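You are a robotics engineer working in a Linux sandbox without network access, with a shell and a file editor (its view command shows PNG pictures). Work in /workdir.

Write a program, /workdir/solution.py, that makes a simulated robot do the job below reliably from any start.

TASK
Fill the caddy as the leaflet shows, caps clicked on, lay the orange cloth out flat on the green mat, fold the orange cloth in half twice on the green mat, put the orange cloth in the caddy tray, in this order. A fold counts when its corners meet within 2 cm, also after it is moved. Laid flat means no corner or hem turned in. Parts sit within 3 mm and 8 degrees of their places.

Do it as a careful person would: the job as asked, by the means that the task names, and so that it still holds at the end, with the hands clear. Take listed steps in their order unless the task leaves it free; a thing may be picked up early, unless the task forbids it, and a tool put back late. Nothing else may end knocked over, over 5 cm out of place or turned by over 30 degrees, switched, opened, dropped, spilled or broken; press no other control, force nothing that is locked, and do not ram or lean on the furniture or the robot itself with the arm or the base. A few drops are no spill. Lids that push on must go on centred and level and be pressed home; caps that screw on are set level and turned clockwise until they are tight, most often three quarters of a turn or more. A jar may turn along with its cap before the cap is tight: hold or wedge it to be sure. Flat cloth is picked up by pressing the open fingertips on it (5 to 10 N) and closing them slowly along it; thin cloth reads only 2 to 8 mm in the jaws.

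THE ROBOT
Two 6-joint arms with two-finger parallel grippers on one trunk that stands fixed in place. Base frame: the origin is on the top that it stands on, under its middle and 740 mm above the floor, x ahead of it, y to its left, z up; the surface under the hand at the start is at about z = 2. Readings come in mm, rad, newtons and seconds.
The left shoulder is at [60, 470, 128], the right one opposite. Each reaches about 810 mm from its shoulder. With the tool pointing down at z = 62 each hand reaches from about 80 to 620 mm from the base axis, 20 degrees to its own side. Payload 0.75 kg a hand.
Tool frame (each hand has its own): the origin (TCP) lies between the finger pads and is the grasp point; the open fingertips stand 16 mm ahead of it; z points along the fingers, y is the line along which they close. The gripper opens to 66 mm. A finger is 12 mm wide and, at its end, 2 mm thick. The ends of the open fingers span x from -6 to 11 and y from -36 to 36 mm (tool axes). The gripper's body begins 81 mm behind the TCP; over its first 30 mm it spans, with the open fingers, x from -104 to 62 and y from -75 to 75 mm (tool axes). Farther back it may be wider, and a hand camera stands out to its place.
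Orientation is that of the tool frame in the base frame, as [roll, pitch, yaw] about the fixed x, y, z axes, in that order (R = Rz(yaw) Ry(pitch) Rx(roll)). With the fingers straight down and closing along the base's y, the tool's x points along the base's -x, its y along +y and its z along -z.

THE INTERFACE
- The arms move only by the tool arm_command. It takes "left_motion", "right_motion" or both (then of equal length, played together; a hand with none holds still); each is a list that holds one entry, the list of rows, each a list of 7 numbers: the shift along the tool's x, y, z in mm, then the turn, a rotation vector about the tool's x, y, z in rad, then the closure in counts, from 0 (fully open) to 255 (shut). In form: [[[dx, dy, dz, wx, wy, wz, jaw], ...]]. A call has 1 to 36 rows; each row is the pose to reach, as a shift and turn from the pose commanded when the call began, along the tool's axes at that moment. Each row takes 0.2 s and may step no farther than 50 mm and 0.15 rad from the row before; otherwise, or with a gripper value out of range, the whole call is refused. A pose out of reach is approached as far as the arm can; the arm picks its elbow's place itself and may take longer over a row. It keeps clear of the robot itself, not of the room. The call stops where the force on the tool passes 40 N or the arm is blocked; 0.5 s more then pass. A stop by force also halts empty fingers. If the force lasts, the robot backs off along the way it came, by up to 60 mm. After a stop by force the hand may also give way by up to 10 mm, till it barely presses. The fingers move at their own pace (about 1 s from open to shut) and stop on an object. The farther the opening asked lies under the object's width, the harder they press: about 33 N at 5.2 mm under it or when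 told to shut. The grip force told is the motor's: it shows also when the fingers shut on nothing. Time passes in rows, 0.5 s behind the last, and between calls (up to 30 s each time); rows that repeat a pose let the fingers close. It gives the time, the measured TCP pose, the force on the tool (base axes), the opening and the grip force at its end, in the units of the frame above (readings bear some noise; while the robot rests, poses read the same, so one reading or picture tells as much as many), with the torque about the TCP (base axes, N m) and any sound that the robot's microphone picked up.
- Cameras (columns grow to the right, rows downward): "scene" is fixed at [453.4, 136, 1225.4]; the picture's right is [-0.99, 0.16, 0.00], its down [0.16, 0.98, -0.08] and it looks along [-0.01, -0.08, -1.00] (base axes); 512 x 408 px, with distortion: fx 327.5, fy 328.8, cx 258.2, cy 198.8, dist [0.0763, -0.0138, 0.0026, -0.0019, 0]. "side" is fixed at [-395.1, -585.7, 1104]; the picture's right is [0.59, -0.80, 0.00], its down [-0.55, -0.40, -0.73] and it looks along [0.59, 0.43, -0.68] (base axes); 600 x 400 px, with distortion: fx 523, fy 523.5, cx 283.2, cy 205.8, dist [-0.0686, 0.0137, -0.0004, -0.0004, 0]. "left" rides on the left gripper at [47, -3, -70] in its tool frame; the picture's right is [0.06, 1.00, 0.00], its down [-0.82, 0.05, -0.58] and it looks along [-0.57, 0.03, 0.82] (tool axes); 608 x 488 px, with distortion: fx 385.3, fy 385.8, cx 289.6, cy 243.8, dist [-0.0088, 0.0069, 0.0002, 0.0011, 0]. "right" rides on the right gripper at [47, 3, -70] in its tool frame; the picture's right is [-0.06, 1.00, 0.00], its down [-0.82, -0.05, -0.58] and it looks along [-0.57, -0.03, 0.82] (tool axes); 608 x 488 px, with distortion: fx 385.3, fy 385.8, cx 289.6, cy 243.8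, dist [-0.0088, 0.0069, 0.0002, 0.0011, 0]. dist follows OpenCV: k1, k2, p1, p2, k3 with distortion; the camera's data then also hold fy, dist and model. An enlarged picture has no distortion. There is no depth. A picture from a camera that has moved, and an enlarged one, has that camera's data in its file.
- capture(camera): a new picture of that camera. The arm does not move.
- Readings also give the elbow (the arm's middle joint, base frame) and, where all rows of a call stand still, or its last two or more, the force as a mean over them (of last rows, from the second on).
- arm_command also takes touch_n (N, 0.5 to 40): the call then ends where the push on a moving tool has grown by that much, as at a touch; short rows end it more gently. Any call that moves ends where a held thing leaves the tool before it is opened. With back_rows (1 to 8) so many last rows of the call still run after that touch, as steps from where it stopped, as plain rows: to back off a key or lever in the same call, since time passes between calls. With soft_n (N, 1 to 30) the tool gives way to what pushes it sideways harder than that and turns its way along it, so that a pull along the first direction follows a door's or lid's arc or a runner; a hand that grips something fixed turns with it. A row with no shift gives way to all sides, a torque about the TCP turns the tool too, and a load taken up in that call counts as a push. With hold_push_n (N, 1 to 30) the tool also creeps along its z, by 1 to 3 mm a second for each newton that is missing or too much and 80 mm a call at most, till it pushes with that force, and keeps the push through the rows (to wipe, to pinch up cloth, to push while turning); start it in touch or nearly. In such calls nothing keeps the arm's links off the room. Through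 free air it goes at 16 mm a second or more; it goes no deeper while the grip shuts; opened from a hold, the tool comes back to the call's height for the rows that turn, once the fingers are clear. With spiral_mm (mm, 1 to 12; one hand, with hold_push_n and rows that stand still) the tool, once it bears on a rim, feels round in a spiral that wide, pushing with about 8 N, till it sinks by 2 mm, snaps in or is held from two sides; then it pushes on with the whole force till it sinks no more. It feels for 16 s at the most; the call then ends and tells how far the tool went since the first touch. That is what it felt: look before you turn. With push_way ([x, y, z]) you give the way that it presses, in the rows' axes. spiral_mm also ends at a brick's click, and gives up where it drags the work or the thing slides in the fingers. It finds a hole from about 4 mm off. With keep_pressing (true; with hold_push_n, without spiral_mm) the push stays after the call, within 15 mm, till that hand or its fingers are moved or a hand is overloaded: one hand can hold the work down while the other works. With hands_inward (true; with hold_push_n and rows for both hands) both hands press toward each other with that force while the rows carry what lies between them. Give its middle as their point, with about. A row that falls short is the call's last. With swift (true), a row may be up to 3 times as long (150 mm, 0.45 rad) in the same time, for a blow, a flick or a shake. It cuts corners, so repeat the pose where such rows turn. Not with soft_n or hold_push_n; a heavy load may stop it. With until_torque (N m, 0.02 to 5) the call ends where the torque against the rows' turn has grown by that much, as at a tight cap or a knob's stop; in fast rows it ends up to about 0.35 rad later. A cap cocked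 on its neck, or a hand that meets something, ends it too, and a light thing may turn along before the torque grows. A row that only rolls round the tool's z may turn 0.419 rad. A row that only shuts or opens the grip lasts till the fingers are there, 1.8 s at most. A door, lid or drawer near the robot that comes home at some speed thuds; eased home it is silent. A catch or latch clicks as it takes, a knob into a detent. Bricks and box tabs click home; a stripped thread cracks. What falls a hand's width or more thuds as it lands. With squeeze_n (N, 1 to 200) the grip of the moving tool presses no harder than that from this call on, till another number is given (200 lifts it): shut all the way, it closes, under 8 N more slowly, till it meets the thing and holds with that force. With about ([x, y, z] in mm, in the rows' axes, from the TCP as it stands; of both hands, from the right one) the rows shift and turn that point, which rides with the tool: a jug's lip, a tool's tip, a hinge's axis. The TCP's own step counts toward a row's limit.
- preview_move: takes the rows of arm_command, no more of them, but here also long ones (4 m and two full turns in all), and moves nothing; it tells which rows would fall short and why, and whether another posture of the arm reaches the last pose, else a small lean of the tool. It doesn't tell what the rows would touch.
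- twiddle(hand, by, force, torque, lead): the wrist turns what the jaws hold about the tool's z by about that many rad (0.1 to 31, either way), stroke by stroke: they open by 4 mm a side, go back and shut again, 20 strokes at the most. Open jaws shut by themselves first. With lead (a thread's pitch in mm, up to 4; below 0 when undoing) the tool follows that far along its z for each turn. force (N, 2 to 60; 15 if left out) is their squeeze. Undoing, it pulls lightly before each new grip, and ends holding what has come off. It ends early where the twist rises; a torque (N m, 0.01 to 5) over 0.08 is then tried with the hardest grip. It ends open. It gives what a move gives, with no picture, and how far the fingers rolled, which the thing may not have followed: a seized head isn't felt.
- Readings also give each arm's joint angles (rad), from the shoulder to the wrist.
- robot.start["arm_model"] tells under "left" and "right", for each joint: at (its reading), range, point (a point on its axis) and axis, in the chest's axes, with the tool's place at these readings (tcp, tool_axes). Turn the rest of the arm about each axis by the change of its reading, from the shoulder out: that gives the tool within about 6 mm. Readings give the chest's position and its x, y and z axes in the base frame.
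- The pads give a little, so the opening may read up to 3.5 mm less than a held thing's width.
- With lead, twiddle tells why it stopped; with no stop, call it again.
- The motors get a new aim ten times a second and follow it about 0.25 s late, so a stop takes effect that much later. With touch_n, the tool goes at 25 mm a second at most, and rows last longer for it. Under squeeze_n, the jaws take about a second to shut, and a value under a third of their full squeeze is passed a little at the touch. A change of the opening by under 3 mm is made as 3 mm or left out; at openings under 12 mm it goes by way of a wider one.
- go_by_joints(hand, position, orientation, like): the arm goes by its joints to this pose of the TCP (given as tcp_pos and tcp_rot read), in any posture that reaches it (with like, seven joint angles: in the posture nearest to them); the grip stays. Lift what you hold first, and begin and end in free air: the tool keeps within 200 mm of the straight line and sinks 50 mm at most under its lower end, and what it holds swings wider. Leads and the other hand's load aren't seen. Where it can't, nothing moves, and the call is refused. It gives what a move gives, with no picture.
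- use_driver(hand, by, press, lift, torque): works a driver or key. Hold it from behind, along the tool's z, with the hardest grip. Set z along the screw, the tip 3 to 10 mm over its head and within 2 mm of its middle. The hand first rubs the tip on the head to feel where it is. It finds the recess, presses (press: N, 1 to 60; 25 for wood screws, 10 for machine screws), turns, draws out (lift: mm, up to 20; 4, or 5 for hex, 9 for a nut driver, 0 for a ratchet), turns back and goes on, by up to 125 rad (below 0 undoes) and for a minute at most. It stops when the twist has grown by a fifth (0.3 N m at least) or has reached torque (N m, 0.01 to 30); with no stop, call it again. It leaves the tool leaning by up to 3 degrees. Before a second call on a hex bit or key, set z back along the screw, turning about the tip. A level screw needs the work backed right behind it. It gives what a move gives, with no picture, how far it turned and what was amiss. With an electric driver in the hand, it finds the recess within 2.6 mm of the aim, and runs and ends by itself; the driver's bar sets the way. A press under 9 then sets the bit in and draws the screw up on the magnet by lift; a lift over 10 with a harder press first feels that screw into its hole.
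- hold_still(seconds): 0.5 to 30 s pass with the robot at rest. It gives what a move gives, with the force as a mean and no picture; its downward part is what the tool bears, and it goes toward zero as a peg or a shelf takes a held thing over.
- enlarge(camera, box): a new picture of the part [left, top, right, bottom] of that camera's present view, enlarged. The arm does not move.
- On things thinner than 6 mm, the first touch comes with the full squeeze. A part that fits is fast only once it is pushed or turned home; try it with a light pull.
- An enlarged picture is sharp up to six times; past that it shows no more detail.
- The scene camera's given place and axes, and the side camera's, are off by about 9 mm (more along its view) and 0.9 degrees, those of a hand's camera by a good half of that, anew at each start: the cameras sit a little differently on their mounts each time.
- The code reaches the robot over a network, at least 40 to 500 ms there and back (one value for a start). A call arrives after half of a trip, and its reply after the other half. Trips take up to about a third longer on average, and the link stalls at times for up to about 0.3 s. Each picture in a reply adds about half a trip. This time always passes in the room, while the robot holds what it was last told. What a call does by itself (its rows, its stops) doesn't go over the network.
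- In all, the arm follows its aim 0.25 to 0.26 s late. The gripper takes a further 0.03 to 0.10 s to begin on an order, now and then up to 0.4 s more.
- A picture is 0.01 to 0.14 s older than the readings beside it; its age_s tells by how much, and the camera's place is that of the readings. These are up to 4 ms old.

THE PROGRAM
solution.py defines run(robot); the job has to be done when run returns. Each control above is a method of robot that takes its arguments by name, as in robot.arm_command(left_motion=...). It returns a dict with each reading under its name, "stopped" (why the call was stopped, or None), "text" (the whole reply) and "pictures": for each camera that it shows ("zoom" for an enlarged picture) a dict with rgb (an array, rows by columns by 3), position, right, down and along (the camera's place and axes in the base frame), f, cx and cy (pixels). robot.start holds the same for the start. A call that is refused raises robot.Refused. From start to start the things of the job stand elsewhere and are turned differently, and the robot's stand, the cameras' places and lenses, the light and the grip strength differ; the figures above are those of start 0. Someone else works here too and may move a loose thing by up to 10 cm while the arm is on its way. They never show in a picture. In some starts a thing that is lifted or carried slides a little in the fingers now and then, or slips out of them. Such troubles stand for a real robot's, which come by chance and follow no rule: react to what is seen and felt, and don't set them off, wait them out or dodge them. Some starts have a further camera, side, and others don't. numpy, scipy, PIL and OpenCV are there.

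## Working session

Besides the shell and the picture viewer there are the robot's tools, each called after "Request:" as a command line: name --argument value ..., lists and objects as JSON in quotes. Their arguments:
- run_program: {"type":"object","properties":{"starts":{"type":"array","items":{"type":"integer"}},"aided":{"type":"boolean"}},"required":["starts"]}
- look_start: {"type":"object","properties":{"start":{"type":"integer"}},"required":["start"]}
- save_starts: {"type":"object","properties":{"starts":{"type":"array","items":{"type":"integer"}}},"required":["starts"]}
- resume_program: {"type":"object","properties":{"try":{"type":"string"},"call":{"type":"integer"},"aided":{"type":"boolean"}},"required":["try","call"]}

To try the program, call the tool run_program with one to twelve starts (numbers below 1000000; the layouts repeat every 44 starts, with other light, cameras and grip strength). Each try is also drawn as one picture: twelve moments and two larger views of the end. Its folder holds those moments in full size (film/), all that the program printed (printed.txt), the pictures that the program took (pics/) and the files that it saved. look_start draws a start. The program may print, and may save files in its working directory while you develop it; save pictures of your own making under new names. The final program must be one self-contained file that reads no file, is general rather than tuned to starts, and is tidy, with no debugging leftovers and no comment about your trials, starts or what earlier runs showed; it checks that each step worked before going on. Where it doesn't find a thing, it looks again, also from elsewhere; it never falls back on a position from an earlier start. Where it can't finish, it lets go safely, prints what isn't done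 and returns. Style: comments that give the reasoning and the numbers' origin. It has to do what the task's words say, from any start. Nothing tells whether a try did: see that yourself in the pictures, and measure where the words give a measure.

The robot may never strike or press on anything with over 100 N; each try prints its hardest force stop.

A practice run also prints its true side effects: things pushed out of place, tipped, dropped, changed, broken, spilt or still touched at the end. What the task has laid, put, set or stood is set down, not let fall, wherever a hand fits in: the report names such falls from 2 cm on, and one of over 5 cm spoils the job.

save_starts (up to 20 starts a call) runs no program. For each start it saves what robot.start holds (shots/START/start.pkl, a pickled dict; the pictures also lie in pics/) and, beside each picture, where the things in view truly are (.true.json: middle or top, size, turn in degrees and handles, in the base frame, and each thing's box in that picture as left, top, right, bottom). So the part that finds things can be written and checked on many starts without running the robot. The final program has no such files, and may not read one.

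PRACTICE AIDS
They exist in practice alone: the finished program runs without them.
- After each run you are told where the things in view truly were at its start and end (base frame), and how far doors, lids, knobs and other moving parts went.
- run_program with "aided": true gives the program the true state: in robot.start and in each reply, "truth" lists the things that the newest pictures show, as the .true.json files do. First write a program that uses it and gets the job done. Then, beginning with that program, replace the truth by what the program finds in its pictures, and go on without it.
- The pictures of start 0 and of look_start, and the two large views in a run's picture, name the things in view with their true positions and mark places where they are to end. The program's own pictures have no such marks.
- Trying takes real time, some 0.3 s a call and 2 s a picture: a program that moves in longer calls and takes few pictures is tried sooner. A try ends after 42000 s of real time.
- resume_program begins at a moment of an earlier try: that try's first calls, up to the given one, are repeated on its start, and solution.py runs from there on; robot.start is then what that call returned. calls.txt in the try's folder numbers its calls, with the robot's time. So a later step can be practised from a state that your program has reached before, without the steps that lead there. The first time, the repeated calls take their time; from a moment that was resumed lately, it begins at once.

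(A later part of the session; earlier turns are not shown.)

```bash
cd /workdir && cat src/g_fold.py
```

```text
# ---------------------------------------------------------------------------
# Folding the cloth and putting it away.
#
# A cloth that hangs from the line of its fold has its halves level by their own weight, so the
# first fold is made by lifting it there and laying it down from its hems.  A pinch from above takes
# only the top layer of two; so for the second fold one hand raises the near end by the fold that
# it still holds, the other gets a finger under both corners, and they turn that end over like a page.
# ---------------------------------------------------------------------------

FLAT_LEAN = 1.0  # with the jaws wide open, the gripper's body then just clears the table


def upper_side(axes):
    """The way from the lower finger to the upper one."""
    return axes[:, 1] * np.sign(axes[2, 1])


def lower_finger_at(point, axes, width):
    return tip_pose(point + (width / 2 + 1) * upper_side(axes), axes)


def lower_finger_of(arm):
    return tip_of(arm) - (arm.width / 2 + 1) * upper_side(arm.pose[1])


class Folding(Flattening):
    def __init__(self, rig):
        super().__init__(rig)
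        # Folded once, the cloth lies along the mat's x, where each arm reaches both its ends.
        self.middle = self.mat.world([-22, min(-90 - self.mat.place[1], 10), CLOTH_TOP])

    def trim(self, arms, within=2.5):
        """Shifts the commands by what the tools lack of their targets; unlike settle() it learns nothing from that."""
        for _ in range(3):
            rows = {arm: [(arm.forward(arm.goal), arm.aim)] for arm in arms if length(arm.pose[0] - arm.target[0]) > within}
            if not rows:
                return
            for arm in rows:
                arm.aim = (arm.aim[0] + 0.8 * (arm.pose[0] - arm.target[0]), arm.aim[1])
            self.rig.send(rows)

    def shift_and_grip(self, orders):
        """Each hand works its fingers evenly while it goes to a pose; orders are (pose, jaw)."""
        rows = {}
        for arm, (pose, arm.jaw) in orders.items():
            plan = self.rig.rows_for(arm, [between(arm.target or arm.pose, pose, share) for share in np.linspace(0.2, 1, 6)])
            rows[arm], arm.target = [(arm.forward(q), arm.command_for(q)) for q in plan], pose
        self.rig.send(rows, gradually=True)

    def trailing(self, arm, tip, axes, tilt):
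        """The pose with the fingers tilted toward the cloth that trails to the right, as far as they can be."""
        for angle in np.arange(tilt, -0.01, -0.05):
            pose = tip_pose(tip, turn(-self.along * angle) @ axes)
            if arm.reaches(pose, 0.7):
                return pose
        return self.eased(arm, tip, turn(-self.along * tilt * (arm is self.rig.left)) @ axes)

    def fold_first(self, outline):
        """Returns the outline of the cloth folded once.  The left hand still holds the fold's near end."""
        rig, right = self.rig, self.rig.right
        far_left, far_right, near_right, near_left = outline.corners(X)
        near, far = (near_left + near_right) / 2, (far_left + far_right) / 2
        line = unit(far - near)
        spots = {}
        for arm, end, inward in zip(rig.arms, (near, far), (line, -line)):
            tip = outline.edge(end, inward) + 11 * inward
            spots[arm] = tip, needed(self.hand_at(arm, tip, bearing(-line), True))[1]
        self.hover({arm: self.facing(arm, *spot) for arm, spot in spots.items()})
        for arm, inward in zip(rig.arms, (line, -line)):
            # The close look tells how far the hem is; where its middle is, the corners told better.
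            tip, axes = spots[arm]
            spots[arm] = Outline([rig.picture(arm)], tip, 120).edge(tip - 11 * inward, inward, 14) + 11 * inward, axes
        missed = rig.arms
        for width in (33, 39, 45):
            missed = self.pinch({arm: spots[arm] for arm in missed}, width)
            if not missed:
                break
            self.lift(missed, 35)
        else:
            raise Setback("the pinch missed the cloth")
        self.lift(rig.arms, 45)
        middle, span = (spots[right][0] + spots[rig.left][0]) / 2, length(spots[right][0] - spots[rig.left][0])
        end, angle = self.middle + 55 * self.left_way, wrap(bearing(self.along) - bearing(line))

        def go(steps, **options):
            rig.move({arm: [self.trailing(arm, at_height(place, z) + side * span / 2 * turn(Z * angle * share) @ line,
                                          tool_axes(bearing(-line) + angle * share), tilt) for place, z, share, tilt in steps]
                      for arm, side in zip(rig.arms, (-1, 1))}, speed=105, free=False, **options)

        # The hems touch down with the hands at 125 mm.  They are brought in at a glancing angle and
        # then drawn along, so that no corner stays turned under.
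        reach = (end[1] + 262)
        steps = [(end - back * self.left_way, z, 1, tilt) for back, z, tilt in
                 ((reach, 158, 0.4), (reach - 18, 133, 0.45), (reach - 62, 110, 0.5), (reach - 165, 30, 0.6), (0, 15, 0.6))]
        go([(middle + 0.15 * (steps[0][0] - middle), 160, 0, 0), ((middle + steps[0][0]) / 2, 165, 0.5, 0.2), steps[0]], rest=3)
        self.note("hang")
        go(steps[1:])
        self.note("laid")
        place, axes = right.pose
        right.target = None
        self.shift_and_grip({right: ((place + 12 * self.left_way, axes), jaw_for(30))})
        self.lift([right], 110)
        views = (rig.view_of(right, self.middle, 0, lean, 0, 420, 0.15) for lean in np.arange(0, 0.9, 0.1))
        rig.swing({right: next(pose for pose in views if right.reaches(pose, 0.6))}, jaws={right: 0})
        return Outline([rig.look(right)], self.middle)

    def fold_second(self, outline):
        rig, left, right = self.rig, self.rig.left, self.rig.right
        _, far_corner, near_corner, _ = outline.corners(X)
        along = unit(far_corner - near_corner)
        inward = np.cross(Z, along)
        # The raised end comes forward by so much that it doesn't draw the rest along, and toward the
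        # corners by so much that its hem stays all but taut.
        fold_start, fold_axes = at_height(tip_of(left) - 18 * inward + 22 * along, 70), left.pose[1]
        left.target = None
        rig.move({left: [tip_pose(fold_start, fold_axes)]}, speed=60, free=False)
        self.trim([left], 5)
        outline = Outline([rig.picture(right)], self.middle)
        far_fold, far_corner, near_corner = (outline.farthest(way) for way in (along + inward, along - inward, -along - inward))
        self.shot("lifted %s" % np.round([far_fold[:2], far_corner[:2], near_corner[:2]]).tolist())
        # The right hand leans away from the left one throughout: a turn in the cloth's plane would warp it.
        upright = turn(along * 0.42) @ tool_axes(bearing(along), 0, -np.pi / 2)
        flat = turn(-inward * FLAT_LEAN) @ upright

        def finger(depth, aside, z):
            return lower_finger_at(at_height(near_corner + depth * along + aside * inward, z), flat, FULL_WIDTH)

        rig.swing({right: finger(-35, -50, 70)}, jaws={right: 0})
        rig.move({right: [finger(-25, 10, 25), finger(-8, 58, 10)]}, speed=110)
        self.trim([right])
        self.shot("before", right)
        # The finger goes in where the edge is high, and rises as it makes for the corners: low down,
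        # its tip would ride over the lower layer.
        for path in ([finger(20, 58, 8)], [finger(20, 54, 15), finger(20, 30, 16)]):
            rig.move({right: path}, speed=50, free=False)
            self.trim([right])
            self.shot("slid", right)
        corner_start = at_height(near_corner + 20 * along + 28 * inward, 21)
        self.shift_and_grip({right: (tip_pose(corner_start, flat), SHUT)})
        self.shot("clamped", right)
        if right.width < HELD:
            raise Setback("the fingers missed the corners")
        held = tip_of(right) - near_corner
        fold_end = at_height(far_fold - 13 * along - 17 * inward, 20)
        corner_end = at_height(far_corner - (held @ along - 4) * along + (held @ inward - 3) * inward, 15)
        paths = {left: [], right: []}
        for share in np.linspace(0, 1, 11)[1:]:
            rise, turned = np.sin(np.pi * share), min(1, 1.6 * share)
            paths[left].append(self.eased(left, fold_start + share * (fold_end - fold_start) + rise * (62 * Z + 12 * inward),
                                          fold_axes @ turn(-Z * np.pi * turned)))
            axes = turn(inward * FLAT_LEAN * min(1, 1.3 * share)) @ flat
            paths[right].append(self.eased(right, corner_start + share * (corner_end - corner_start) + rise * 82 * Z, axes))
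        rig.move(paths, speed=90, turning=0.8, free=False)
        self.trim(rig.arms, 3)
        self.shot("over %s" % np.round([fold_end[:2], corner_end[:2]]).tolist(), right, left)
        if min(left.width, right.width) < HELD:
            raise Setback("the cloth slipped out")
        # The left hand's lower finger stays between the layers while it opens.  The right hand's
        # near finger stays too, and then strokes the corners down, which stand up in front of it.
        fold_axes, stroking = left.target[1], turn(-inward * 0.2) @ right.target[1]
        self.shift_and_grip({left: (lower_finger_at(fold_end, fold_axes, 22), jaw_for(22)),
                             right: (lower_finger_at(corner_end, stroking, 36), jaw_for(36))})
        self.shot("open", right)
        rig.move({left: [lower_finger_at(fold_end + step, fold_axes, 22) for step in (24 * inward + 8 * Z, 40 * inward + 70 * Z)],
                  right: [lower_finger_at(corner_end + 22 * along - 14 * inward + z * Z, stroking, 36) for z in (0, 90)]},
                 speed=60, free=False)
        self.shot("off", right)
        for arm in rig.arms:
            rig.fix_aim(arm)

    def smooth_top(self, arm, corner, way):
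        """One fingertip pins the folded cloth, and the other strokes its top layer out to the open corner."""
        start = corner - 62 * way + 8 * Z
        axes = needed(self.hand_at(arm, start + 22 * way, yaw_along(way, arm.heading(start)), True))[1]
        self.hover({arm: self.eased(arm, start + 80 * Z, axes)})
        self.touch({arm: (start, axes)}, 14, 3)
        self.slide({arm: (23 * way, jaw_for(60))}, 3)
        self.shot("ironed", arm)
        self.lift([arm], 110)

    def check_folded(self, outline, size, slack, fill):
        """The outline has to be a full rectangle of this size; a layer that is off makes it larger, or ragged."""
        if not outline.found:
            raise Setback("the cloth is not where it was")
        measured = outline.box(X)[1]
        self.note("box %s fill %.3f hidden %d" % (measured.round(), outline.area / measured.prod(), len(outline.cut)), outline)
        if np.any(np.abs(measured - size) > slack) or outline.area < fill * measured.prod():
            raise Setback("the layers of the cloth do not lie on each other")

    def fold_twice(self, outline):
        """Returns the outline of the cloth, folded twice."""
        self.busy = True
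        outline = self.fold_first(outline)
        # A fold stands up as a loop, and its outer side adds some 6 mm.
        self.check_folded(outline, (CLOTH_SIDE + 5, CLOTH_SIDE / 2 + 7), 10, 0.92)
        self.fold_second(outline)
        outline = self.find(self.middle + CLOTH_SIDE / 4 * self.along)
        self.check_folded(outline, CLOTH_SIDE / 2, 16, 0.9)
        axes = outline.box(X)[0]
        self.smooth_top(self.rig.right, outline.corners(X)[1] + axes @ [0, 7, 0], unit(axes @ [1, -0.4, 0]))
        outline = self.find(outline.middle)
        self.check_folded(outline, CLOTH_SIDE / 2, 10, 0.93)
        return outline

    def carry(self, outline):
        """The left hand takes the second fold, which ties all layers together, and tows the cloth into the tray."""
        rig, arm, caddy = self.rig, self.rig.left, self.rig.caddy
        _, _, near_right, near_left = outline.corners(X)
        tail = outline.box(X)[0][:, 0]

        def hand(tail):
            """The fingers close across the fold, the outer one lower.  For the reach's sake they lean along it too."""
            return turn(Z * bearing(tail)) @ turn(-Y * 0.45) @ turn(-X * 0.35 * tail[0] ** 2) @ tool_axes(np.pi / 2)

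        edge = outline.edge((near_right + near_left) / 2, tail)
        for depth in (26, 32, 38):
            self.hover({arm: drawn_back((edge, hand(tail)), 110)})
            edge = Outline([rig.picture(arm)], edge, 120).edge(edge, tail, 20)
            # The outer finger slides on the mat, and pushes the edge up against the inner one, which stays.
            self.touch({arm: (edge + (depth - 8) / 2 * tail + 8 * Z, hand(tail))}, (depth + 8) / 0.9, 4)
            self.shot("down", arm)
            self.slide({arm: ((depth + 8) / 2 * tail, SHUT)}, 4, 11)
            if arm.width > HELD:
                break
            self.lift([arm], 35)
        else:
            raise Setback("the pinch missed the cloth")
        self.shot("pinched", arm)
        self.lift([arm], 10)
        way, tray = caddy.axes[:, 1], caddy.world(TRAY_MIDDLE)
        route = [tip_of(arm)] + [at_height(tray + ahead * way + aside * X, z) for ahead, aside, z in
                                 (((edge - tray) @ way + 25, -42, 18), (-190, -36, 20), (-125, -27, 46), (-70, -20, 46), (20, -10, 32), (58, -9, 14))]
        path = []
        for start, end in zip(route, route[1:]):
            count = 1 + int(length(end - start) / 25)
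            for k in range(count):
                # The hand turns as the cloth does, which follows it like a trailer 150 mm long.
                tail = unit(at_height(150 * tail - (end - start) / count, 0))
                path.append(tip_pose(start + (k + 1) / count * (end - start), hand(tail)))
        rig.move({arm: path}, speed=100, free=False)
        self.trim([arm], 4)
        self.shot("in", arm)
        rig.stay({arm: jaw_for(30)}, rows=3)
        rig.move({arm: [raised(path[-1], 40), raised(path[-1], 130)]}, speed=80, free=False)
        self.shot("off", arm)
        rig.fix_aim(arm)

    def check_in_tray(self):
        caddy = self.rig.caddy
        outline = self.look(caddy.world(TRAY_MIDDLE))
        self.check_folded(outline, CLOTH_SIDE / 2 + 4, 16, 0.91)
        out = np.abs(caddy.own(outline.rim) - TRAY_MIDDLE)[:, :2].max()
        self.note("out %.0f" % out)
        if out > TRAY_HALF + 5:
            raise Setback("the cloth lies over the tray's rim")
        return outline
```

```bash
cd /workdir && sed -n 1,380p src/f_cloth.py
```

```text
# ---------------------------------------------------------------------------
# The cloth's outline on the table.
# ---------------------------------------------------------------------------

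CLOTH_SIDE, CLOTH_TOP = 276.0, 3.0


def largest(mask):
    count, labels, stats, _ = cv2.connectedComponentsWithStats(mask.astype(np.uint8))
    return labels == 1 + np.argmax(stats[1:, cv2.CC_STAT_AREA]) if count > 1 else mask


def cloth_and_table(camera):
    """Where a picture shows the cloth, and where it shows the bare mat, table or caddy."""
    rgb = camera.rgb
    smooth = cv2.GaussianBlur(rgb.astype(np.float32), (0, 0), 0.7)
    cloth = grown(orange(rgb), 1) & (smooth[..., 0] > 1.12 * smooth[..., 1])
    cloth = binary_fill_holes(cv2.morphologyEx(cloth.astype(np.uint8), cv2.MORPH_OPEN, np.ones((2, 2))))
    # The glossy fingers mirror the table's blue.
    return cloth, grown(green(rgb) | blue(rgb), 2) & ~cloth & ~grown(robot_mask(rgb) | camera.fingers, 3)


class Vertex:
    """A point where the outline turns outward.

    A free corner of the cloth is sharp and square, with straight hems; where a fold or a crumple
    makes the vertex, it seldom is all three.  `belief` tells from 0 to 1 how much it looks free.
    """

    def __init__(self, rim, place):
        nearest = np.argmin(length(rim - place))
        bend, middles, self.hems = min((self.sides(rim, nearest + k) for k in range(-8, 9, 2)), key=lambda s: s[0])
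        steps = np.linalg.lstsq(self.hems.T * [1, -1], middles[1] - middles[0], rcond=None)[0]
        blunt = length(rim - middles[0] - steps[0] * self.hems[0]).min()
        skew = np.arcsin(np.clip(self.hems[0] @ self.hems[1], -1, 1))
        self.flaw = length([bend / 3, skew / 0.17, blunt / 3.5])
        self.place, self.belief = place, 1 / (1 + (self.flaw / 1.5) ** 4)
        self.outward = unit(place - rim[(nearest + np.arange(-40, 41)) % len(rim)].mean(0))

    def along_hem(self, side):
        """The way out along one hem: the one turned counter-clockwise from `outward` for side 1, the other for -1."""
        angle = max(side * wrap(bearing(-hem) - bearing(self.outward)) for hem in self.hems)
        return turn(Z * side * np.clip(angle, 0.5, 1.05)) @ self.outward

    @staticmethod
    def sides(rim, index):
        """Lines along the rim from 5 to 32 mm on either side, and how far the rim strays from them."""
        points = rim[(index + np.outer([1, -1], np.arange(5, 32))) % len(rim)]
        middles, ways = points.mean(1), unit(points[:, 14:].mean(1) - points[:, :13].mean(1))
        return np.abs(np.cross(points - middles[:, None], ways[:, None])[..., 2]).max(1).sum(), middles, ways


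class Outline:
    """The cloth's footprint, from pictures taken from several sides, in cells of 1 mm."""

    def __init__(self, cameras, around, half=330, z=CLOTH_TOP):
        self.cameras, self.origin = cameras, at_height(np.round(around) - half, z)
        size = (2 * half + 1,) * 2
        points = self.origin + np.stack([*np.indices(size), np.zeros(size)], -1)
        covered, bare = np.zeros((2, *size), bool)
        for camera in cameras:
            pixels = camera.project(points)
            for cells, mask in zip((covered, bare), cloth_and_table(camera)):
                cells |= sample(np.pad(mask, 1).astype(np.float32), pixels + 1) > 0.5
        # What stands high seems to lie farther off, so only what no picture shows bare is counted.
        self.mask = largest(covered & ~bare & (points[..., 0] < 620))
        self.area = self.mask.sum()
        self.found = self.area > 400
        if self.found:
            self.middle = points[self.mask].mean(0)
            self.inside = distance_transform_edt(self.mask) - distance_transform_edt(~self.mask)
            contour = max(cv2.findContours(self.mask.astype(np.uint8), cv2.RETR_EXTERNAL, cv2.CHAIN_APPROX_NONE)[0], key=len)
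            # So much of the rim has no bare table beside it: a finger or the picture's border cuts it.
            self.cut = self.world(contour[~grown(bare, 4)[contour[:, 0, 1], contour[:, 0, 0]]])
            rim = gaussian_filter1d(self.world(contour), 1.0, axis=0, mode="wrap")
            run = np.r_[0, np.cumsum(length(np.diff(rim, axis=0)))]
            self.rim = np.stack([np.interp(np.arange(run[-1]), run, rim[:, k]) for k in range(3)], -1)
            self.hull = self.world(cv2.approxPolyDP(cv2.convexHull(contour), 5.0, True))

    def world(self, contour):
        return self.origin + np.c_[contour[:, 0, ::-1], np.zeros(len(contour))]

    def vertices(self):
        return [Vertex(self.rim, place) for place in self.hull]

    def depth(self, points):
        """How far these points lie inside the footprint."""
        return sample(self.inside, (np.asarray(points) - self.origin)[..., 1::-1])

    def box(self, along):
        """The smallest rectangle around the footprint: its axes, the first one nearest to `along`, and its size."""
        angle = np.radians(cv2.minAreaRect(self.rim[:, :2].astype(np.float32))[2])
        axes = turn(Z * (bearing(along) + wrap(4 * (angle - bearing(along))) / 4))
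        return axes, np.ptp(self.rim @ axes[:, :2], axis=0)

    def corners(self, along):
        """The outermost points, seen along that way: far left, far right, near right, near left."""
        axes = self.box(along)[0]
        return np.array([self.farthest(axes @ way) for way in ([1, 1, 0], [1, -1, 0], [-1, -1, 0], [-1, 1, 0])])

    def farthest(self, way):
        return self.rim[np.argmax(self.rim @ way)]

    def edge(self, point, inward, within=30):
        """Where a line that comes in this way meets the cloth, near this point."""
        line = point + np.arange(-within, within, 0.5)[:, None] * inward
        inside = self.depth(line) > 0 if self.found else [True]
        if inside[0] or not np.any(inside):
            raise Setback("the cloth is not where it was")
        return line[np.argmax(inside)]

    def pinch_near(self, vertex, along, width, inset):
        """The spot nearest to a vertex where both fingertips, `width` apart, stand so far inside."""
        offsets = np.stack([*np.indices((61, 61)) * 2.0 - 60, np.zeros((61, 61))], -1).reshape(-1, 3)
        feet = np.array([a * width / 2 * along + b * 5 * np.cross(Z, along) for a in (-1, 1) for b in (-1, 1)])
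        shortfall = np.maximum(0, inset - self.depth(vertex + offsets[:, None] + feet)).mean(1)
        return vertex + offsets[np.argmin(length(offsets) + 8 * shortfall)]


# ---------------------------------------------------------------------------
# Hands on the cloth.  A spot is where a hand's fingertips are, with the tool's axes.
# ---------------------------------------------------------------------------

PINCH_WIDTH = 36.0
DRAG_LAG = 6.0  # how far a pressed hand trails its command
HELD = 0.7  # the jaws read 2 mm or more on cloth, and 0 on nothing
HAND = np.vstack([HAND_BODY, finger_points(PINCH_WIDTH)])
# The tray's three walls, the block with the wells, and the parts that stand in them, as boxes in the caddy's axes.
FILLED_CADDY = [((-131, -100, 0), (-127, 100, 24)), ((-131, -100, 0), (65, -96, 24)), ((-131, 96, 0), (65, 100, 24)),
                ((65, -100, 0), (131, 100, 24)), ((86, -82, 0), (106, 0, 84)), ((76, -6, 0), (116, 34, 51)), ((80, 52, 0), (112, 84, 99))]


def tip_of(arm):
    return arm.pose[0] + arm.pose[1] @ TIP


def holds(arm):
    return arm.jaw == SHUT and arm.width > HELD


def yaw_along(way, near):
    """Of the two yaws at which the fingers close along this way, the one nearer to `near`."""
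    return near + wrap(2 * (bearing(way) + np.pi / 2 - near)) / 2


def needed(pose):
    if not pose:
        raise Setback("a hand has no room there")
    return pose


def drawn_back(spot, distance):
    return tip_pose(spot[0] - distance * spot[1][:, 2], spot[1])


def apart(*poses):
    """Whether the two hands have room beside each other in these poses."""
    left, right = (place + HAND @ axes.T for place, axes in poses)
    return length(poses[0][0] - poses[1][0]) > 330 or cKDTree(left).query(right)[0].min() > 18


class ClothHands:
    def __init__(self, rig):
        self.rig, self.mat = rig, rig.mat
        # The cloth is laid out as near to the robot's middle line as the mat allows.
        self.spot = self.mat.world([-20, min(-55 - self.mat.place[1], 58), CLOTH_TOP])
        self.along, self.left_way = self.mat.axes[:, 0], self.mat.axes[:, 1]
        self.tried = []  # where the cloth was held in vain since it was last laid
        self.busy = False  # whether the hands may still be at the cloth

    def note(self, *a):
        pass

    def gap(self, pose):
        """The room between a hand and the furniture, the caddy, and the parts that stand in its wells."""
        points = pose[0] + HAND @ pose[1].T
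        own = self.rig.caddy.own(points)
        return min(room_gap(self.mat, points), *(box_gap(own, *box).min() for box in FILLED_CADDY))

    def hand_at(self, arm, tip, yaw, grounded=False, planning=False):
        """The pose with the fingertips at `tip`, leaning as little as reach and room ask; None if there is none.

        On the table the hand leans only about the line of its fingertips, so that both touch.
        Plans leave some reach in hand for what a closer look may change.
        """
        own = arm.heading(tip)
        for elbow, lean in itertools.product((0.72, 0.55)[:2 - planning], np.arange(0, 0.61 if grounded else 1.01, 0.05)):
            axes = tool_axes(yaw, lean * np.sign(np.cos(yaw - own))) if grounded else tool_axes(own, lean, own - yaw)
            if arm.reaches(tip_pose(tip, axes), elbow) and self.gap(tip_pose(tip, axes)) > (8 if elbow > 0.7 else 3):
                return tip_pose(tip, axes)
        return None

    def eased(self, arm, tip, axes):
        """The pose with the fingertips at `tip`, leant away from the shoulder where the reach asks for it."""
        poses = [tip_pose(tip, turn(np.cross(level(arm.heading(tip)), Z) * lean) @ axes) for lean in np.arange(0, 0.71, 0.05)]
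        return next((pose for pose in poses if arm.reaches(pose, 0.7)), poses[-1])

    def facing(self, arm, tip, axes):
        """A pose 100 mm from the spot, with that in the camera's view."""
        poses = [drawn_back((tip, turn(np.cross(level(arm.heading(tip)), Z) * lean) @ axes), 100) for lean in np.arange(0, 0.71, 0.05)]
        return next((pose for pose in poses if arm.reaches(pose, 0.7)), poses[-1])

    def look(self, around, distance=470, whole=True):
        """The cloth's outline, seen from above by the hands that are free.

        They turn and look again while fingers hide a part of it, or of its part around that place.
        """
        rig, cameras = self.rig, []
        arms = [arm for arm in rig.arms if not holds(arm)]
        for spin in (0, 0.7, -0.7):
            views = {}
            for arm in arms:
                poses = (rig.view_of(arm, around, 0, lean, spin, distance, 0.15) for lean in np.arange(0.0, 0.9, 0.1))
                views[arm] = next((pose for pose in poses if arm.reaches(pose, 0.6)), rig.home(arm))
            rig.swing(views, jaws={arm: 0 for arm in arms})
            cameras += [rig.look(arm) for arm in arms]
            outline = Outline(cameras, around)
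            if not outline.found or (whole | (length(outline.cut - around) < 90)).sum() < 8:
                break
        return outline

    def find(self, around):
        """Looks for the cloth there, and then all over the table."""
        for place in [around] + [self.mat.world([x, y, 0]) for x, y in ((0, -330), (0, 0), (-120, -200), (-50, 250))]:
            outline = self.look(place)
            if outline.found and length(outline.middle - place) > 120:
                outline = self.look(outline.middle)
            if outline.area > 6000:
                return outline
        raise Trouble("the cloth was not found")

    def hover(self, poses):
        """Brings these hands to their poses, and any other empty one out of their way."""
        rig = self.rig
        if len(poses) == 1:
            rig.swing({arm: poses.get(arm) or rig.home(arm) for arm in rig.arms if not holds(arm)})
            return
        # The hands turn while they are well apart, and then come in straight.
        wide = {}
        for arm, (place, axes) in poses.items():
            options = [(place + share * unit(rig.home(arm)[0] - place), axes) for share in (90, 60, 30)]
            wide[arm] = next((pose for pose in options if arm.reaches(pose) and self.gap(pose) > 7), poses[arm])
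        rig.swing({arm: rig.home(arm) for arm in rig.arms})
        rig.swing(wide)
        rig.move({arm: [pose] for arm, pose in poses.items()})

    def pressing(self, arms, force):
        """Options for a call that presses straight down.  Two hands can only press along their fingers."""
        return dict(hold_push_n=force, **({"push_way": (arms[0].aim[1].T @ -Z).tolist()} if len(arms) == 1 else {}))

    def touch(self, spots, width, force):
        """Sets the fingertips on the cloth, so far apart."""
        rig, arms = self.rig, list(spots)
        rig.move({arm: [tip_pose(tip + 30 * Z, axes)] for arm, (tip, axes) in spots.items()},
                 jaws={arm: jaw_for(width) for arm in arms})
        rig.settle(arms, 1.5, 2)
        rig.move({arm: [tip_pose(tip + 4 * Z, axes)] for arm, (tip, axes) in spots.items()}, speed=60, free=False)
        rig.stay({arm: arm.jaw for arm in arms}, rows=3, **self.pressing(arms, force))

    def slide(self, orders, force, lag=DRAG_LAG):
        """Each hand shifts along the table in step with its slowly working fingers; orders are (shift, jaw)."""
        rows = {}
        for arm, (shift, jaw) in orders.items():
            before, arm.jaw = jaw_for(arm.width), jaw
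            shares = (jaw_steps(arm, 6) - before) / (jaw - before) if abs(jaw - before) > 20 else np.linspace(0, 1, 7)[1:]
            ahead = lag * shift / max(length(shift), 1)
            rows[arm] = [tuple((place + ahead + share * shift, axes) for place, axes in (arm.reading, arm.aim)) for share in shares]
        self.rig.send(rows, gradually=True, **(self.pressing(list(orders), force) if force else {}))
        for arm in orders:
            arm.goal, arm.target = arm.q, None

    def pinch(self, spots, width):
        """Gathers a ridge between the pressed fingertips; returns the hands that missed."""
        self.touch(spots, width, 7)
        self.slide({arm: (0 * Z, SHUT) for arm in spots}, 7)
        self.note("pinch")
        return [arm for arm in spots if arm.width < HELD]

    def wipings(self, arm, start, shift):
        """The tool's axes with which a wipe has room; first those with the fingertips one behind the other."""
        ahead = yaw_along(shift, arm.heading(start))
        for spin in sorted(np.arange(-2.8, 2.81, 0.4), key=abs):
            poses = [self.hand_at(arm, start + step, ahead + spin, True) for step in (0 * Z, shift, 70 * Z)]
            if all(poses):
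                axes = max((pose[1] for pose in poses[:2]), key=lambda axes: axes[2, 2])
                if all(self.gap(tip_pose(start + share * shift, axes)) > 3 for share in (0, 0.5, 1)):
                    yield axes

    def lift(self, arms, height):
        for arm in arms:
            arm.target = None
        self.rig.move({arm: [self.eased(arm, tip_of(arm) + height * Z, arm.pose[1])] for arm in arms}, speed=120, free=False)
        for arm in arms:
            self.rig.fix_aim(arm)

    def let_go(self):
        """Leaves what the hands still hold of the cloth on the mat, and takes them away."""
        rig = self.rig
        last = next((arm for arm in rig.arms if holds(arm) and np.any(np.abs(self.mat.own(tip_of(arm))) > [*MAT_HALF, 40])), None)
        others = [arm for arm in rig.arms if arm is not last]
        rig.stay({arm: jaw_for(max(arm.width, 50)) for arm in others}, rows=2)
        rig.go_home(others)
        if last:
            # It comes down aslant, toward the hand's own side, so that the cloth doesn't pile up.
            rig.rise([last])
            rig.fix_aim(last)
            side = np.sign(last.shoulder[1]) * Y
            for place in (at_height(290 * X - 60 * side, 290), at_height(self.spot - 20 * X + 140 * side, 16)):
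                rig.swing({last: self.eased(last, place, tool_axes(last.heading(place)))})
            self.tried.append(place)
            rig.stay({last: jaw_for(50)}, rows=2)
            rig.go_home([last])
        self.busy = False


# ---------------------------------------------------------------------------
# Laying the cloth out flat.
#
# A cloth that hangs from one corner has the opposite one lowest, and one that hangs from both has
# the other two lowest.  So the right hand trails the heap out by a corner, the left takes the far
# one, and they lay the cloth down as a triangle.  The right hand changes over to its apex, and
# they lay it again from these two neighbours.  The last wrinkles are wiped out.
# ---------------------------------------------------------------------------

# The trail runs near the robot, where the right hand gets high enough and the left one reaches its far end.
TRAIL_START, TRAIL_END = np.array([230.0, 20.0, CLOTH_TOP]), np.array([230.0, -415.0, CLOTH_TOP])

NARROWEST = 185.0  # between upright hands, each 150 mm wide
CLEAN = 1.9  # a corner that lies flat has less flaw than this
FLATTEN_ROUNDS, RUBS = 40, 6


class Pinch:
    """One fingertip stays at `anchor`, and the other comes to it from `anchor + PINCH_WIDTH * out`."""

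    def __init__(self, hands, arm, anchor, out, yaw, vertex):
        self.hands, self.arm, self.anchor, self.out, self.yaw, self.vertex = hands, arm, anchor, out, yaw, vertex
        self.beyond, self.planned_only = vertex.place - anchor, True

    def moved(self, anchor, angle=0.0):
        other = copy.copy(self)
        other.anchor, other.yaw = anchor, self.yaw + angle
        other.out, other.beyond = turn(Z * angle) @ self.out, turn(Z * angle) @ self.beyond
        return other

    def open_pose(self, height=0.0, grounded=True):
        tip = self.anchor + self.out * PINCH_WIDTH / 2 + Z * height
        return self.hands.hand_at(self.arm, tip, self.yaw, grounded, self.planned_only)

    def pose(self, height=0.0, grounded=False):
        return self.hands.hand_at(self.arm, self.anchor + Z * height, self.yaw, grounded, self.planned_only)


def trail_turn(vertex):
    """The turn that has a vertex lead the trail, as far as the wrist allows."""
    return np.clip(wrap(bearing(-Y) - bearing(vertex.outward)), -1.6, 1.6)


class Flattening(ClothHands):
    def plan_pinch(self, arm, outline, vertex, out, angle=0.0):
        """A pinch that closes along `out`, which is along a hem: the cloth buckles most readily that way.

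        Of the two yaws that do so, the hand takes the one that suits a later turn by `angle`.
        """
        own = arm.heading(vertex.place) - angle / 2
        for twist in (0, 0.2, -0.2, 0.4, -0.4):
            along = turn(Z * twist) @ out
            anchor = outline.pinch_near(vertex.place, along, PINCH_WIDTH, 7) - along * PINCH_WIDTH / 2
            pinch = Pinch(self, arm, anchor, along, yaw_along(along, own), vertex)
            if pinch.open_pose(0) and pinch.open_pose(110, False) and pinch.pose(0, True) and pinch.pose(40):
                return pinch
        return None

    def take(self, outline, pinches):
        """Each hand pinches up its vertex, after a look from close by; one that misses tries farther in."""
        rig, cameras = self.rig, outline.cameras
        self.tried += [p.vertex.place for p in pinches]
        self.hover({p.arm: p.open_pose(110, False) for p in pinches})
```

```bash
cd /workdir && sed -n 380,722p src/f_cloth.py; cat src/h_main.py
```

```text
        self.hover({p.arm: p.open_pose(110, False) for p in pinches})
        for inset in (7, 11, 16):
            spots = {}
            for p in pinches:
                close = Outline(cameras + [rig.picture(p.arm)], p.vertex.place, 110)
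                near = close.rim[length(close.rim - p.vertex.place) < 48] if close.found else []
                if not len(near):
                    raise Setback("the cloth is not where it was")
                vertex = near[np.argmax(near @ p.vertex.outward)]
                middle = close.pinch_near(vertex, p.out, PINCH_WIDTH, inset)
                p.anchor = middle - p.out * PINCH_WIDTH / 2
                p.beyond, p.planned_only = vertex - p.anchor, False
                spots[p.arm] = (middle, needed(p.open_pose())[1])
            self.touch(spots, PINCH_WIDTH, 6)
            self.slide({p.arm: (-PINCH_WIDTH / 2 * p.out, SHUT) for p in pinches}, 6)
            self.note("shut")
            pinches, cameras = [p for p in pinches if not holds(p.arm)], []
            if not pinches:
                return
            self.lift([p.arm for p in pinches], 35)
            rig.move({p.arm: [needed(p.open_pose(110, False))] for p in pinches}, jaws={p.arm: 0 for p in pinches})
        raise Setback("the pinch missed the cloth")

    def check_hold(self, pinches):
        if not all(holds(p.arm) for p in pinches):
            raise Setback("the cloth slipped out")

    def release(self, pinches, height=5):
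        """Lets go just above the table: a tip that is turned under would be pressed into a lasting crease.

        The inner finger stays, and the outer one brushes the ridge outward.
        """
        self.rig.move({p.arm: [needed(p.pose(height))] for p in pinches}, speed=50, free=False)
        self.slide({p.arm: (22 * p.out, jaw_for(44)) for p in pinches}, 0, 2)
        self.note("open")
        self.lift([p.arm for p in pinches], 120)

    def trail_path(self, pinch, angle, scale=1.0):
        """Up to where the cloth hangs free, and down to the right at a flat angle; `scale` is for a cloth that hangs short."""
        way = scale * (TRAIL_END - TRAIL_START)
        stages = [(pinch.anchor, 40, 0), (0.6 * pinch.anchor + 0.4 * TRAIL_START, 230, 0.3), (TRAIL_START - 60 * Y, 372 * scale, 1),
                  (TRAIL_START, 372 * scale, 1), (TRAIL_START + 0.3 * way, 300 * scale, 1), (TRAIL_START + 0.88 * way, 30, 1), (TRAIL_START + way, 24, 1)]
        path = [needed(pinch.moved(place, angle * share).pose(height)) for place, height, share in stages]
        return needed(pinch.arm.follows(path) and path), pinch.moved(TRAIL_START + way, angle)

    def take_first(self, outline):
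        """The right hand pinches up the vertex that is most like a free corner, and sticks out the most."""
        # On a tight heap few vertices look like corners, so there it counts more which is handy.
        looks, handy = (1, 1) if outline.area < 0.235 * CLOTH_SIDE ** 2 else (1.5, 0.2)

        def worth(vertex):
            offset = vertex.place - outline.middle
            return (looks * vertex.belief + (length(offset) - handy * offset[1]) / 200
                    - sum(length(vertex.place - place) < 25 for place in self.tried))

        for vertex, side in itertools.product(sorted(outline.vertices(), key=worth, reverse=True), (1, -1)):
            try:
                pinch = needed(self.plan_pinch(self.rig.right, outline, vertex, vertex.along_hem(side), trail_turn(vertex)))
                self.trail_path(pinch, trail_turn(vertex))
            except Setback:
                continue
            self.note("trail", outline, [vertex])
            self.take(outline, [pinch])
            return pinch
        self.fetch(outline)
        raise Setback("the cloth lay out of the right hand's reach")

    def fetch(self, outline):
        """Takes hold of the cloth anywhere, so that let_go() brings it to the mat."""
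        for place in sorted(outline.rim[::25], key=lambda place: length(place - self.spot)):
            tip = outline.pinch_near(place, Y, 44, 12) + 14 * Z
            for arm in self.rig.arms:
                pose = self.hand_at(arm, tip, yaw_along(Y, arm.heading(tip)), True)
                if pose and outline.depth([tip])[0] > 10:
                    self.hover({arm: self.eased(arm, tip + 110 * Z, pose[1])})
                    self.pinch({arm: (tip, pose[1])}, 44)
                    self.lift([arm], 90)
                    return
        raise Trouble("the cloth lies out of reach")

    def look_closely(self, place):
        outline = self.look(place, 340, False)
        if not outline.found:
            raise Setback("the cloth is not where it was")
        return outline

    def take_opposite(self, outline):
        """The right hand trails the cloth out and keeps hold; the left one pinches up the corner that came last."""
        rig = self.rig
        held = self.take_first(outline)
        angle, scale = trail_turn(held.vertex), 1.0
        for _ in range(3):
            path, held = self.trail_path(held, angle, scale)
            rig.move({held.arm: path[:4]}, speed=170, turning=0.9, rest=2, free=False)
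            rig.move({held.arm: path[4:]}, speed=170, free=False)
            self.check_hold([held])
            outline = self.look_closely(held.anchor + 330 * scale * Y)
            vertex = Vertex(outline.rim, outline.farthest(Y))
            pinch = next(filter(None, (self.plan_pinch(rig.left, outline, vertex, vertex.along_hem(side), np.pi / 4) for side in (-1, 1))), None)
            self.note("far %.1f/%.0f%s" % (vertex.flaw, length(vertex.place - held.anchor), "-" if not pinch else "S" if pinch.out[0] < 0 else "T"), outline, [vertex])
            if pinch:
                self.take(outline, [pinch])
                return pinch, held
            # A cloth that hung short has ended beyond the left hand's reach, so it is trailed again, less far.
            angle, scale = 0, np.clip((length(vertex.place - held.anchor) + 10) / 372, 0.65, scale - 0.05)
            rig.swing({rig.left: rig.home(rig.left)})
        raise Setback("the far corner is out of reach")

    def room_for(self, poses):
        """A pose in which the left hand, with the corner that it holds, is out of the way of the right one in these."""
        left = self.rig.left
        away = np.cross(Z, unit(at_height(tip_of(left) - poses[0][0], 0)))
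        options = (tip_pose(tip_of(left) + rise * Z, turn(away * lean) @ left.pose[1])
                   for rise in (0, 20, 40, 60) for lean in (0, 0.25, 0.4, 0.55))
        return next((option for option in options if left.reaches(option) and self.gap(option) > 3
                     and all(apart(option, pose) for pose in poses)), None)

    def swing_top_layer(self, apex, pivot):
        """No picture tells which of two corners lies on top.  But a wipe takes only the top layer
        along, so the right hand swings that out beyond the other.  False if it has no room to."""
        arm = self.rig.right
        start, shift = apex + 55 * self.along + 3 * Z, 50 * np.cross(Z, unit(at_height(pivot - apex, 0)))
        for axes in itertools.islice(self.wipings(arm, start, shift), 9):
            room = self.room_for([tip_pose(start + step, axes) for step in (0 * Z, shift, 80 * Z)])
            if room:
                self.rig.move({self.rig.left: [room]}, free=False)
                self.hover({arm: self.eased(arm, start + 80 * Z, axes)})
                self.touch({arm: (start, axes)}, 14, 4)
                self.slide({arm: (shift, arm.jaw)}, 4)
                self.lift([arm], 110)
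                return True
        return False

    def take_apex(self, held, other):
        """The right hand lets its end of the triangle go, and pinches up the top layer's corner at the apex."""
        arm = self.rig.right
        self.release([other], 10)
        outline = self.look_closely((held.anchor + other.anchor) / 2 - 195 * self.along)
        apex = outline.farthest(-self.along)
        self.note("wipe", outline, [Vertex(outline.rim, apex)])
        if self.swing_top_layer(apex, held.anchor):
            outline = self.look_closely(apex + 20 * self.left_way)
        vertex = max(outline.vertices(), key=lambda v: v.place @ (0.35 * self.left_way - self.along) - 4 * min(v.flaw, 5))
        self.note("apex %.1f" % vertex.flaw, outline, [vertex])
        angle = wrap(bearing(self.left_way) - bearing(held.anchor - vertex.place))
        pinch = needed(self.plan_pinch(arm, outline, vertex, vertex.along_hem(-1), angle))
        self.rig.move({held.arm: [needed(self.room_for([pinch.pose(0, True), pinch.open_pose(110, False)]))]}, free=False)
        self.take(outline, [pinch])
        return held, pinch

    def lay_paths(self, pinches, lead, span, scale=1.0):
        """Both hands' paths up to where the cloth hangs, out to `span`, and down to where it lies.

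        The hands go the way `lead`, and the cloth follows them; `scale` is for a shorter one.
        """
        line, middle = pinches[0].anchor - pinches[1].anchor, (pinches[0].anchor + pinches[1].anchor) / 2
        angle = wrap(bearing(self.left_way) - bearing(line))
        left, right = (turn(Z * angle) @ p.beyond for p in pinches)
        # The hands use all the room between the easel and the robot.  The left one keeps to its
        # place beside the caddy, however far the right one goes out.
        start = self.spot - 200 * lead + (CLOTH_SIDE / 2 - left @ self.left_way) * self.left_way
        gathered = max(0, (left + right) @ lead / 2)
        end, scale = start + (scale * 372 - gathered) * lead, min(scale, 1 - gathered / CLOTH_SIDE)

        def held(left, share, distance):
            places = left, left - distance * turn(Z * angle * share) @ unit(line)
            return [p.moved(place, angle * share) for p, place in zip(pinches, places)]

        stages, first = [], max(NARROWEST, length(line))
        for share in np.linspace(0, 1, 5):
            place = middle + (start - first / 2 * self.left_way - middle) * share + first / 2 * turn(Z * angle * share) @ unit(line)
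            stages.append((held(place, share, first), min(305, 45 + 400 * share)))
        # The hem touches down with the hands at about 250 mm.  A flat descent there keeps it from turning under.
        stages += [(held(place, 1, span), height) for place, height in
                   ((start, 305), (start + 30 * scale * lead, 268 * scale), (start + 140 * scale * lead, 195 * scale), (end - 45 * lead, 30), (end, 24))]
        poses = [[needed(p.pose(height)) for p in pair] for pair, height in stages]
        paths = dict(zip(self.rig.arms, map(list, zip(*poses))))
        if pinches[0].planned_only:
            needed(all(apart(*pair) for pair in poses) and all(arm.follows(path) for arm, path in paths.items()))
        return paths, stages[-1][0]

    def lay(self, pinches, lead, scale=1.0):
        """Hangs the cloth taut between the hands and lays it down.  Returns the pinches, still held just above the table."""
        rig = self.rig
        asked = max(NARROWEST, length(pinches[0].anchor - pinches[1].anchor))
        paths = self.lay_paths(pinches, lead, asked, scale)[0]
        rig.move({arm: path[:5] for arm, path in paths.items()}, speed=160, turning=0.8, rest=1, free=False)
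        # The right hand steps outward until the hands no longer get apart: then the cloth is taut.
        span = first = length(tip_of(rig.left) - tip_of(rig.right))
        while asked < 322:
            asked += 15
            rig.move({rig.right: [self.lay_paths(pinches, lead, asked, scale)[0][rig.right][5]]}, free=False)
            before, span = span, length(tip_of(rig.left) - tip_of(rig.right))
            if span - before < 8:
                break
        self.note("taut %.0f from %.0f asked %.0f F%.0f" % (span, first, asked, rig.right.force[1] - rig.left.force[1]))
        self.check_hold(pinches)
        paths, ends = self.lay_paths(pinches, lead, span + 2, scale)
        rig.move({arm: path[6:] for arm, path in paths.items()}, speed=140, free=False)
        self.note("laid")
        self.check_hold(pinches)
        self.tried = []
        return ends

    def open_up(self, outline):
        """Lays the cloth out, however it lies."""
        held = self.lay(self.take_opposite(outline), self.along, 0.75)
        # Hands that got less far apart hold no opposite corners, and what they have laid has no apex.
        if length(held[0].anchor - held[1].anchor) > CLOTH_SIDE + 14:
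            held = self.lay(self.take_apex(*held), -self.along)
        self.release(held)

    def lay_again(self, outline):
        """Lays an open cloth anew from two clean neighbouring corners; False if the hands find no such pair."""
        offers = []
        for pair in itertools.permutations(outline.vertices(), 2):
            line = pair[0].place - pair[1].place
            angle, aside = wrap(bearing(self.left_way) - bearing(line)), np.cross(Z, unit(line))
            aside *= np.sign((pair[0].place - outline.middle) @ aside)
            # No cloth lies beyond the line between neighbours.
            if (225 < length(line) < 290 and abs(angle) < 2.0 and max(v.flaw for v in pair) < 2.3 and sum(v.flaw for v in pair) < 3.3
                    and ((outline.rim - pair[0].place) @ aside).max() < 20
                    and not any(length(v.place - place) < 25 for v in pair for place in self.tried)):
                cost = pair[0].flaw + pair[1].flaw + abs(angle) / 2 + (CLOTH_SIDE - length(line)) / 20
                # A pinch along the hem between the hands tends to roll the side hem under, so it is the second choice.
                for hems in itertools.product((1, -1), repeat=2):
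                    offers.append((cost + hems.count(-1), pair, np.sign(np.cross(line, aside)[2]) * np.array([1, -1]) * hems, angle, aside))
        for _, pair, sides, angle, aside in sorted(offers, key=lambda offer: offer[0]):
            pinches = [self.plan_pinch(arm, outline, vertex, vertex.along_hem(side), angle)
                       for arm, vertex, side in zip(self.rig.arms, pair, sides)]
            # The same face stays up.
            lead = self.along * np.sign(turn(Z * angle) @ aside @ self.along)
            try:
                needed(all(pinches) and all(apart(*poses) for poses in itertools.product(
                    *((p.open_pose(), p.pose(0, True), p.open_pose(110, False)) for p in pinches))))
                self.lay_paths(pinches, lead, length(pinches[0].anchor - pinches[1].anchor))
            except Setback:
                continue
            self.note("pair 0", outline, pair)
            self.take(outline, pinches)
            self.release(self.lay(pinches, lead))
            return True
        return False

    def stroke(self, outline, sign, least):
        """Presses on both far corners (sign 1) or both near ones, and draws them to their places, or beyond.

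        That straightens their hem and the sides, and unrolls what is turned under at the other end.
        """
        rig, out = self.rig, sign * self.along
        corners = outline.corners(X)[[0, 1] if sign > 0 else [3, 2]]
        shifts = self.spot + CLOTH_SIDE / 2 * out + (CLOTH_SIDE / 2 + 4) * np.outer([1, -1], self.left_way) - corners
        shifts += out * max(0, least - (shifts @ out).mean())
        # Cloth can only be drawn: what the hands have in common sideways must not outweigh the pull.
        common, pull = shifts.mean(0) @ self.left_way, (shifts @ out).mean()
        shifts -= (common - np.clip(common, -pull / 2, pull / 2)) * self.left_way
        spots = {}
        for arm, corner, shift in zip(rig.arms, corners, shifts):
            options = []
            for spin in np.arange(-2.8, 2.81, 0.4):
                yaw = arm.heading(corner) + spin
                tip = outline.pinch_near(corner, level(yaw + np.pi / 2), 14, 8)
                poses = [self.hand_at(arm, tip + step, yaw, True) for step in (0 * Z, 1.2 * shift, 70 * Z)]
                if all(poses) and self.gap(tip_pose(tip, poses[1][1])) > 5:
                    options.append((max(pose[1][2, 2] for pose in poses) + 0.02 * abs(spin), tip, poses[1][1]))
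            spots[arm] = min(needed(options), key=lambda option: option[0])[1:]
        self.hover({arm: self.eased(arm, tip + 80 * Z, axes) for arm, (tip, axes) in spots.items()})
        self.touch(spots, 14, 4)
        self.slide({arm: (shift, arm.jaw) for arm, shift in zip(rig.arms, shifts)}, 4)
        self.note("stroked %s" % shifts[:, :2].round().tolist())
        self.lift(rig.arms, 110)

    def rub_out(self, outline, index, reach):
        """One hand pins the cloth down, and the other rubs outward over a corner whose very tip is turned in.

        Such a tip is jammed in its crease, and stays so when the cloth is only hung up or drawn along.
        """
        arm, other = self.rig.arms[::1 if index in (0, 3) else -1]
        out = outline.box(X)[0] @ unit([(1, 1, 0), (1, -1, 0), (-1, -1, 0), (-1, 1, 0)][index])
        ahead = outline.rim @ out
        start = outline.rim[ahead > ahead.max() - 8].mean(0) - 15 * out
        pin = start - 220 * out
        spots = needed(next(({arm: (start, first), other: (pin, second)}
                             for first, second in itertools.product(self.wipings(arm, start, reach * out), self.wipings(other, pin, out))
                             if apart(tip_pose(start, first), tip_pose(pin, second))), None))
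        self.hover({hand: self.eased(hand, tip + 80 * Z, axes) for hand, (tip, axes) in spots.items()})
        self.touch({other: spots[other]}, 0, 8)
        self.rig.stay({other: SHUT}, rows=6, keep_pressing=True, hold_push_n=22, push_way=(other.sinking_way() @ other.aim[1]).tolist())
        self.touch({arm: spots[arm]}, 0, 5)
        self.note("rubbing %s" % tip_of(arm).round())
        self.slide({arm: (reach * out, SHUT)}, 5)
        self.note("rubbed %s" % tip_of(arm).round())
        for hand in spots:
            self.lift([hand], 110)

    def in_place(self, outline, shortest):
        """Whether the corners are in their places on the mat, with the whole cloth between them."""
        corners = outline.corners(X)
        off = np.abs(self.mat.own(corners) - self.mat.own(self.spot))[:, :2] - CLOTH_SIDE / 2
        return (outline.area > 0.96 * CLOTH_SIDE ** 2 and length(corners - np.roll(corners, 1, 0)).min() > shortest
                and np.abs(off).max() < 22 and np.all(np.abs(self.mat.own(corners)[:, :2]) < MAT_HALF))

    def flatten(self, around):
        """Returns the outline of the cloth, flat on the mat."""
        strokes = rubs = lays = sign = 0
        drawn = set()  # the blunt corners that the last stroke, at the other end, should have unrolled
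        for _ in range(FLATTEN_ROUNDS):
            try:
                if self.busy:
                    self.let_go()
                outline = self.find(around)
                around, share, corners = outline.middle, outline.area / CLOTH_SIDE ** 2, outline.corners(X)
                sides = length(corners - np.roll(corners, 1, 0))
                blunt = {k for k, corner in enumerate(corners) if Vertex(outline.rim, corner).flaw > CLEAN}
                self.note("square %.3f sides %s flaws %s off %s" % (share, sides.round(), np.round([Vertex(outline.rim, c).flaw for c in corners], 1), (around - self.spot)[:2].round()))
                # A low wrinkle that three strokes have left in a hem is put up with.
                if not blunt and self.in_place(outline, CLOTH_SIDE - (9 if strokes < 3 else 16)):
                    return outline
                if rubs >= RUBS and len(blunt) == 1 and self.in_place(outline, CLOTH_SIDE - 22):
                    print("The tip of one corner of the cloth stays turned in.")
                    return outline
                stuck, drawn, self.busy = drawn & blunt, set(), True
                if stuck and share > 0.94 and rubs < RUBS:
                    strokes, rubs = 0, rubs + 1
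                    self.note("rub %d" % min(stuck), outline)
                    self.rub_out(outline, min(stuck), 34 + 8 * ((rubs - 1) % 3))
                elif share > 0.82 and sides[1::2].mean() > 243 and length(around - self.spot) < 75 and strokes < 4:
                    # The ends take turns, and the first is the one that has farther to go.  A hem
                    # that is turned under at the other end takes twice its width to unroll.
                    sign = -sign if strokes else np.sign((self.spot - around) @ self.along)
                    strokes, drawn = strokes + 1, blunt & ({2, 3} if sign > 0 else {0, 1})
                    self.note("smooth", outline)
                    self.stroke(outline, sign, np.clip(2 * (CLOTH_SIDE - 4 - sides[::2].mean()), 36 if drawn else 8, 52))
                else:
                    strokes, lays, around = 0, lays + 1, self.spot
                    if lays > 2 or not self.lay_again(outline):
                        lays = 0
                        self.open_up(outline)
                self.busy = False
            except Setback as setback:
                self.note("setback %s" % setback)
                self.busy = True
        raise Trouble("the cloth could not be laid flat")


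# ---------------------------------------------------------------------------
# The job.
# ---------------------------------------------------------------------------

FOLD_TRIES = 4


class Job:
    STEPS = ["fill the caddy", "lay the cloth out flat", "fold it in half twice", "put it in the tray"]

    def __init__(self, robot):
        self.rig = Rig(robot)
        self.parts, self.cloth, self.step = CaddyWork(self.rig), None, 0

    def do(self):
        self.rig.survey()
        self.parts.fill()
        self.rig.go_home(self.rig.arms)
        self.put_cloth_away()

    def put_cloth_away(self):
        """A cloth that is badly folded, or comes apart on its way, is laid out flat again."""
        cloth = self.cloth = Folding(self.rig)
        around = cloth.mat.world([0, -330, 0])
        for tries_left in range(FOLD_TRIES)[::-1]:
            self.step = 1
            outline = cloth.flatten(around)
            cloth.note("flat", outline)
            try:
                self.step, around = 2, cloth.middle
                outline = cloth.fold_twice(outline)
                self.step = 3
                self.parts.look_for_caddy()
                cloth.carry(outline)
                self.parts.look_for_caddy()
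                cloth.dev_tray(cloth.check_in_tray())
                self.step = 4
                return
            except Setback as setback:
                cloth.note("setback %s" % setback)
                if not tries_left:
                    raise

    def leave(self):
        """Sets down what the hands still hold, and takes them clear of everything."""
        for _ in range(3):
            try:
                if self.parts.load:
                    self.parts.recover()
                if self.cloth:
                    self.cloth.let_go()
                else:
                    self.rig.go_home(self.rig.arms)
                return
            except Trouble as trouble:
                print("The hands are not yet clear: %s." % trouble)


def run(robot):
    job = Job(robot)
    try:
        job.do()
        print("The job is done.")
    except Exception as trouble:  # Whatever went wrong, the hands still have to let go.
        print("Not done: %s (%s)." % (", ".join(job.STEPS[job.step:]), trouble))
    job.leave()
```

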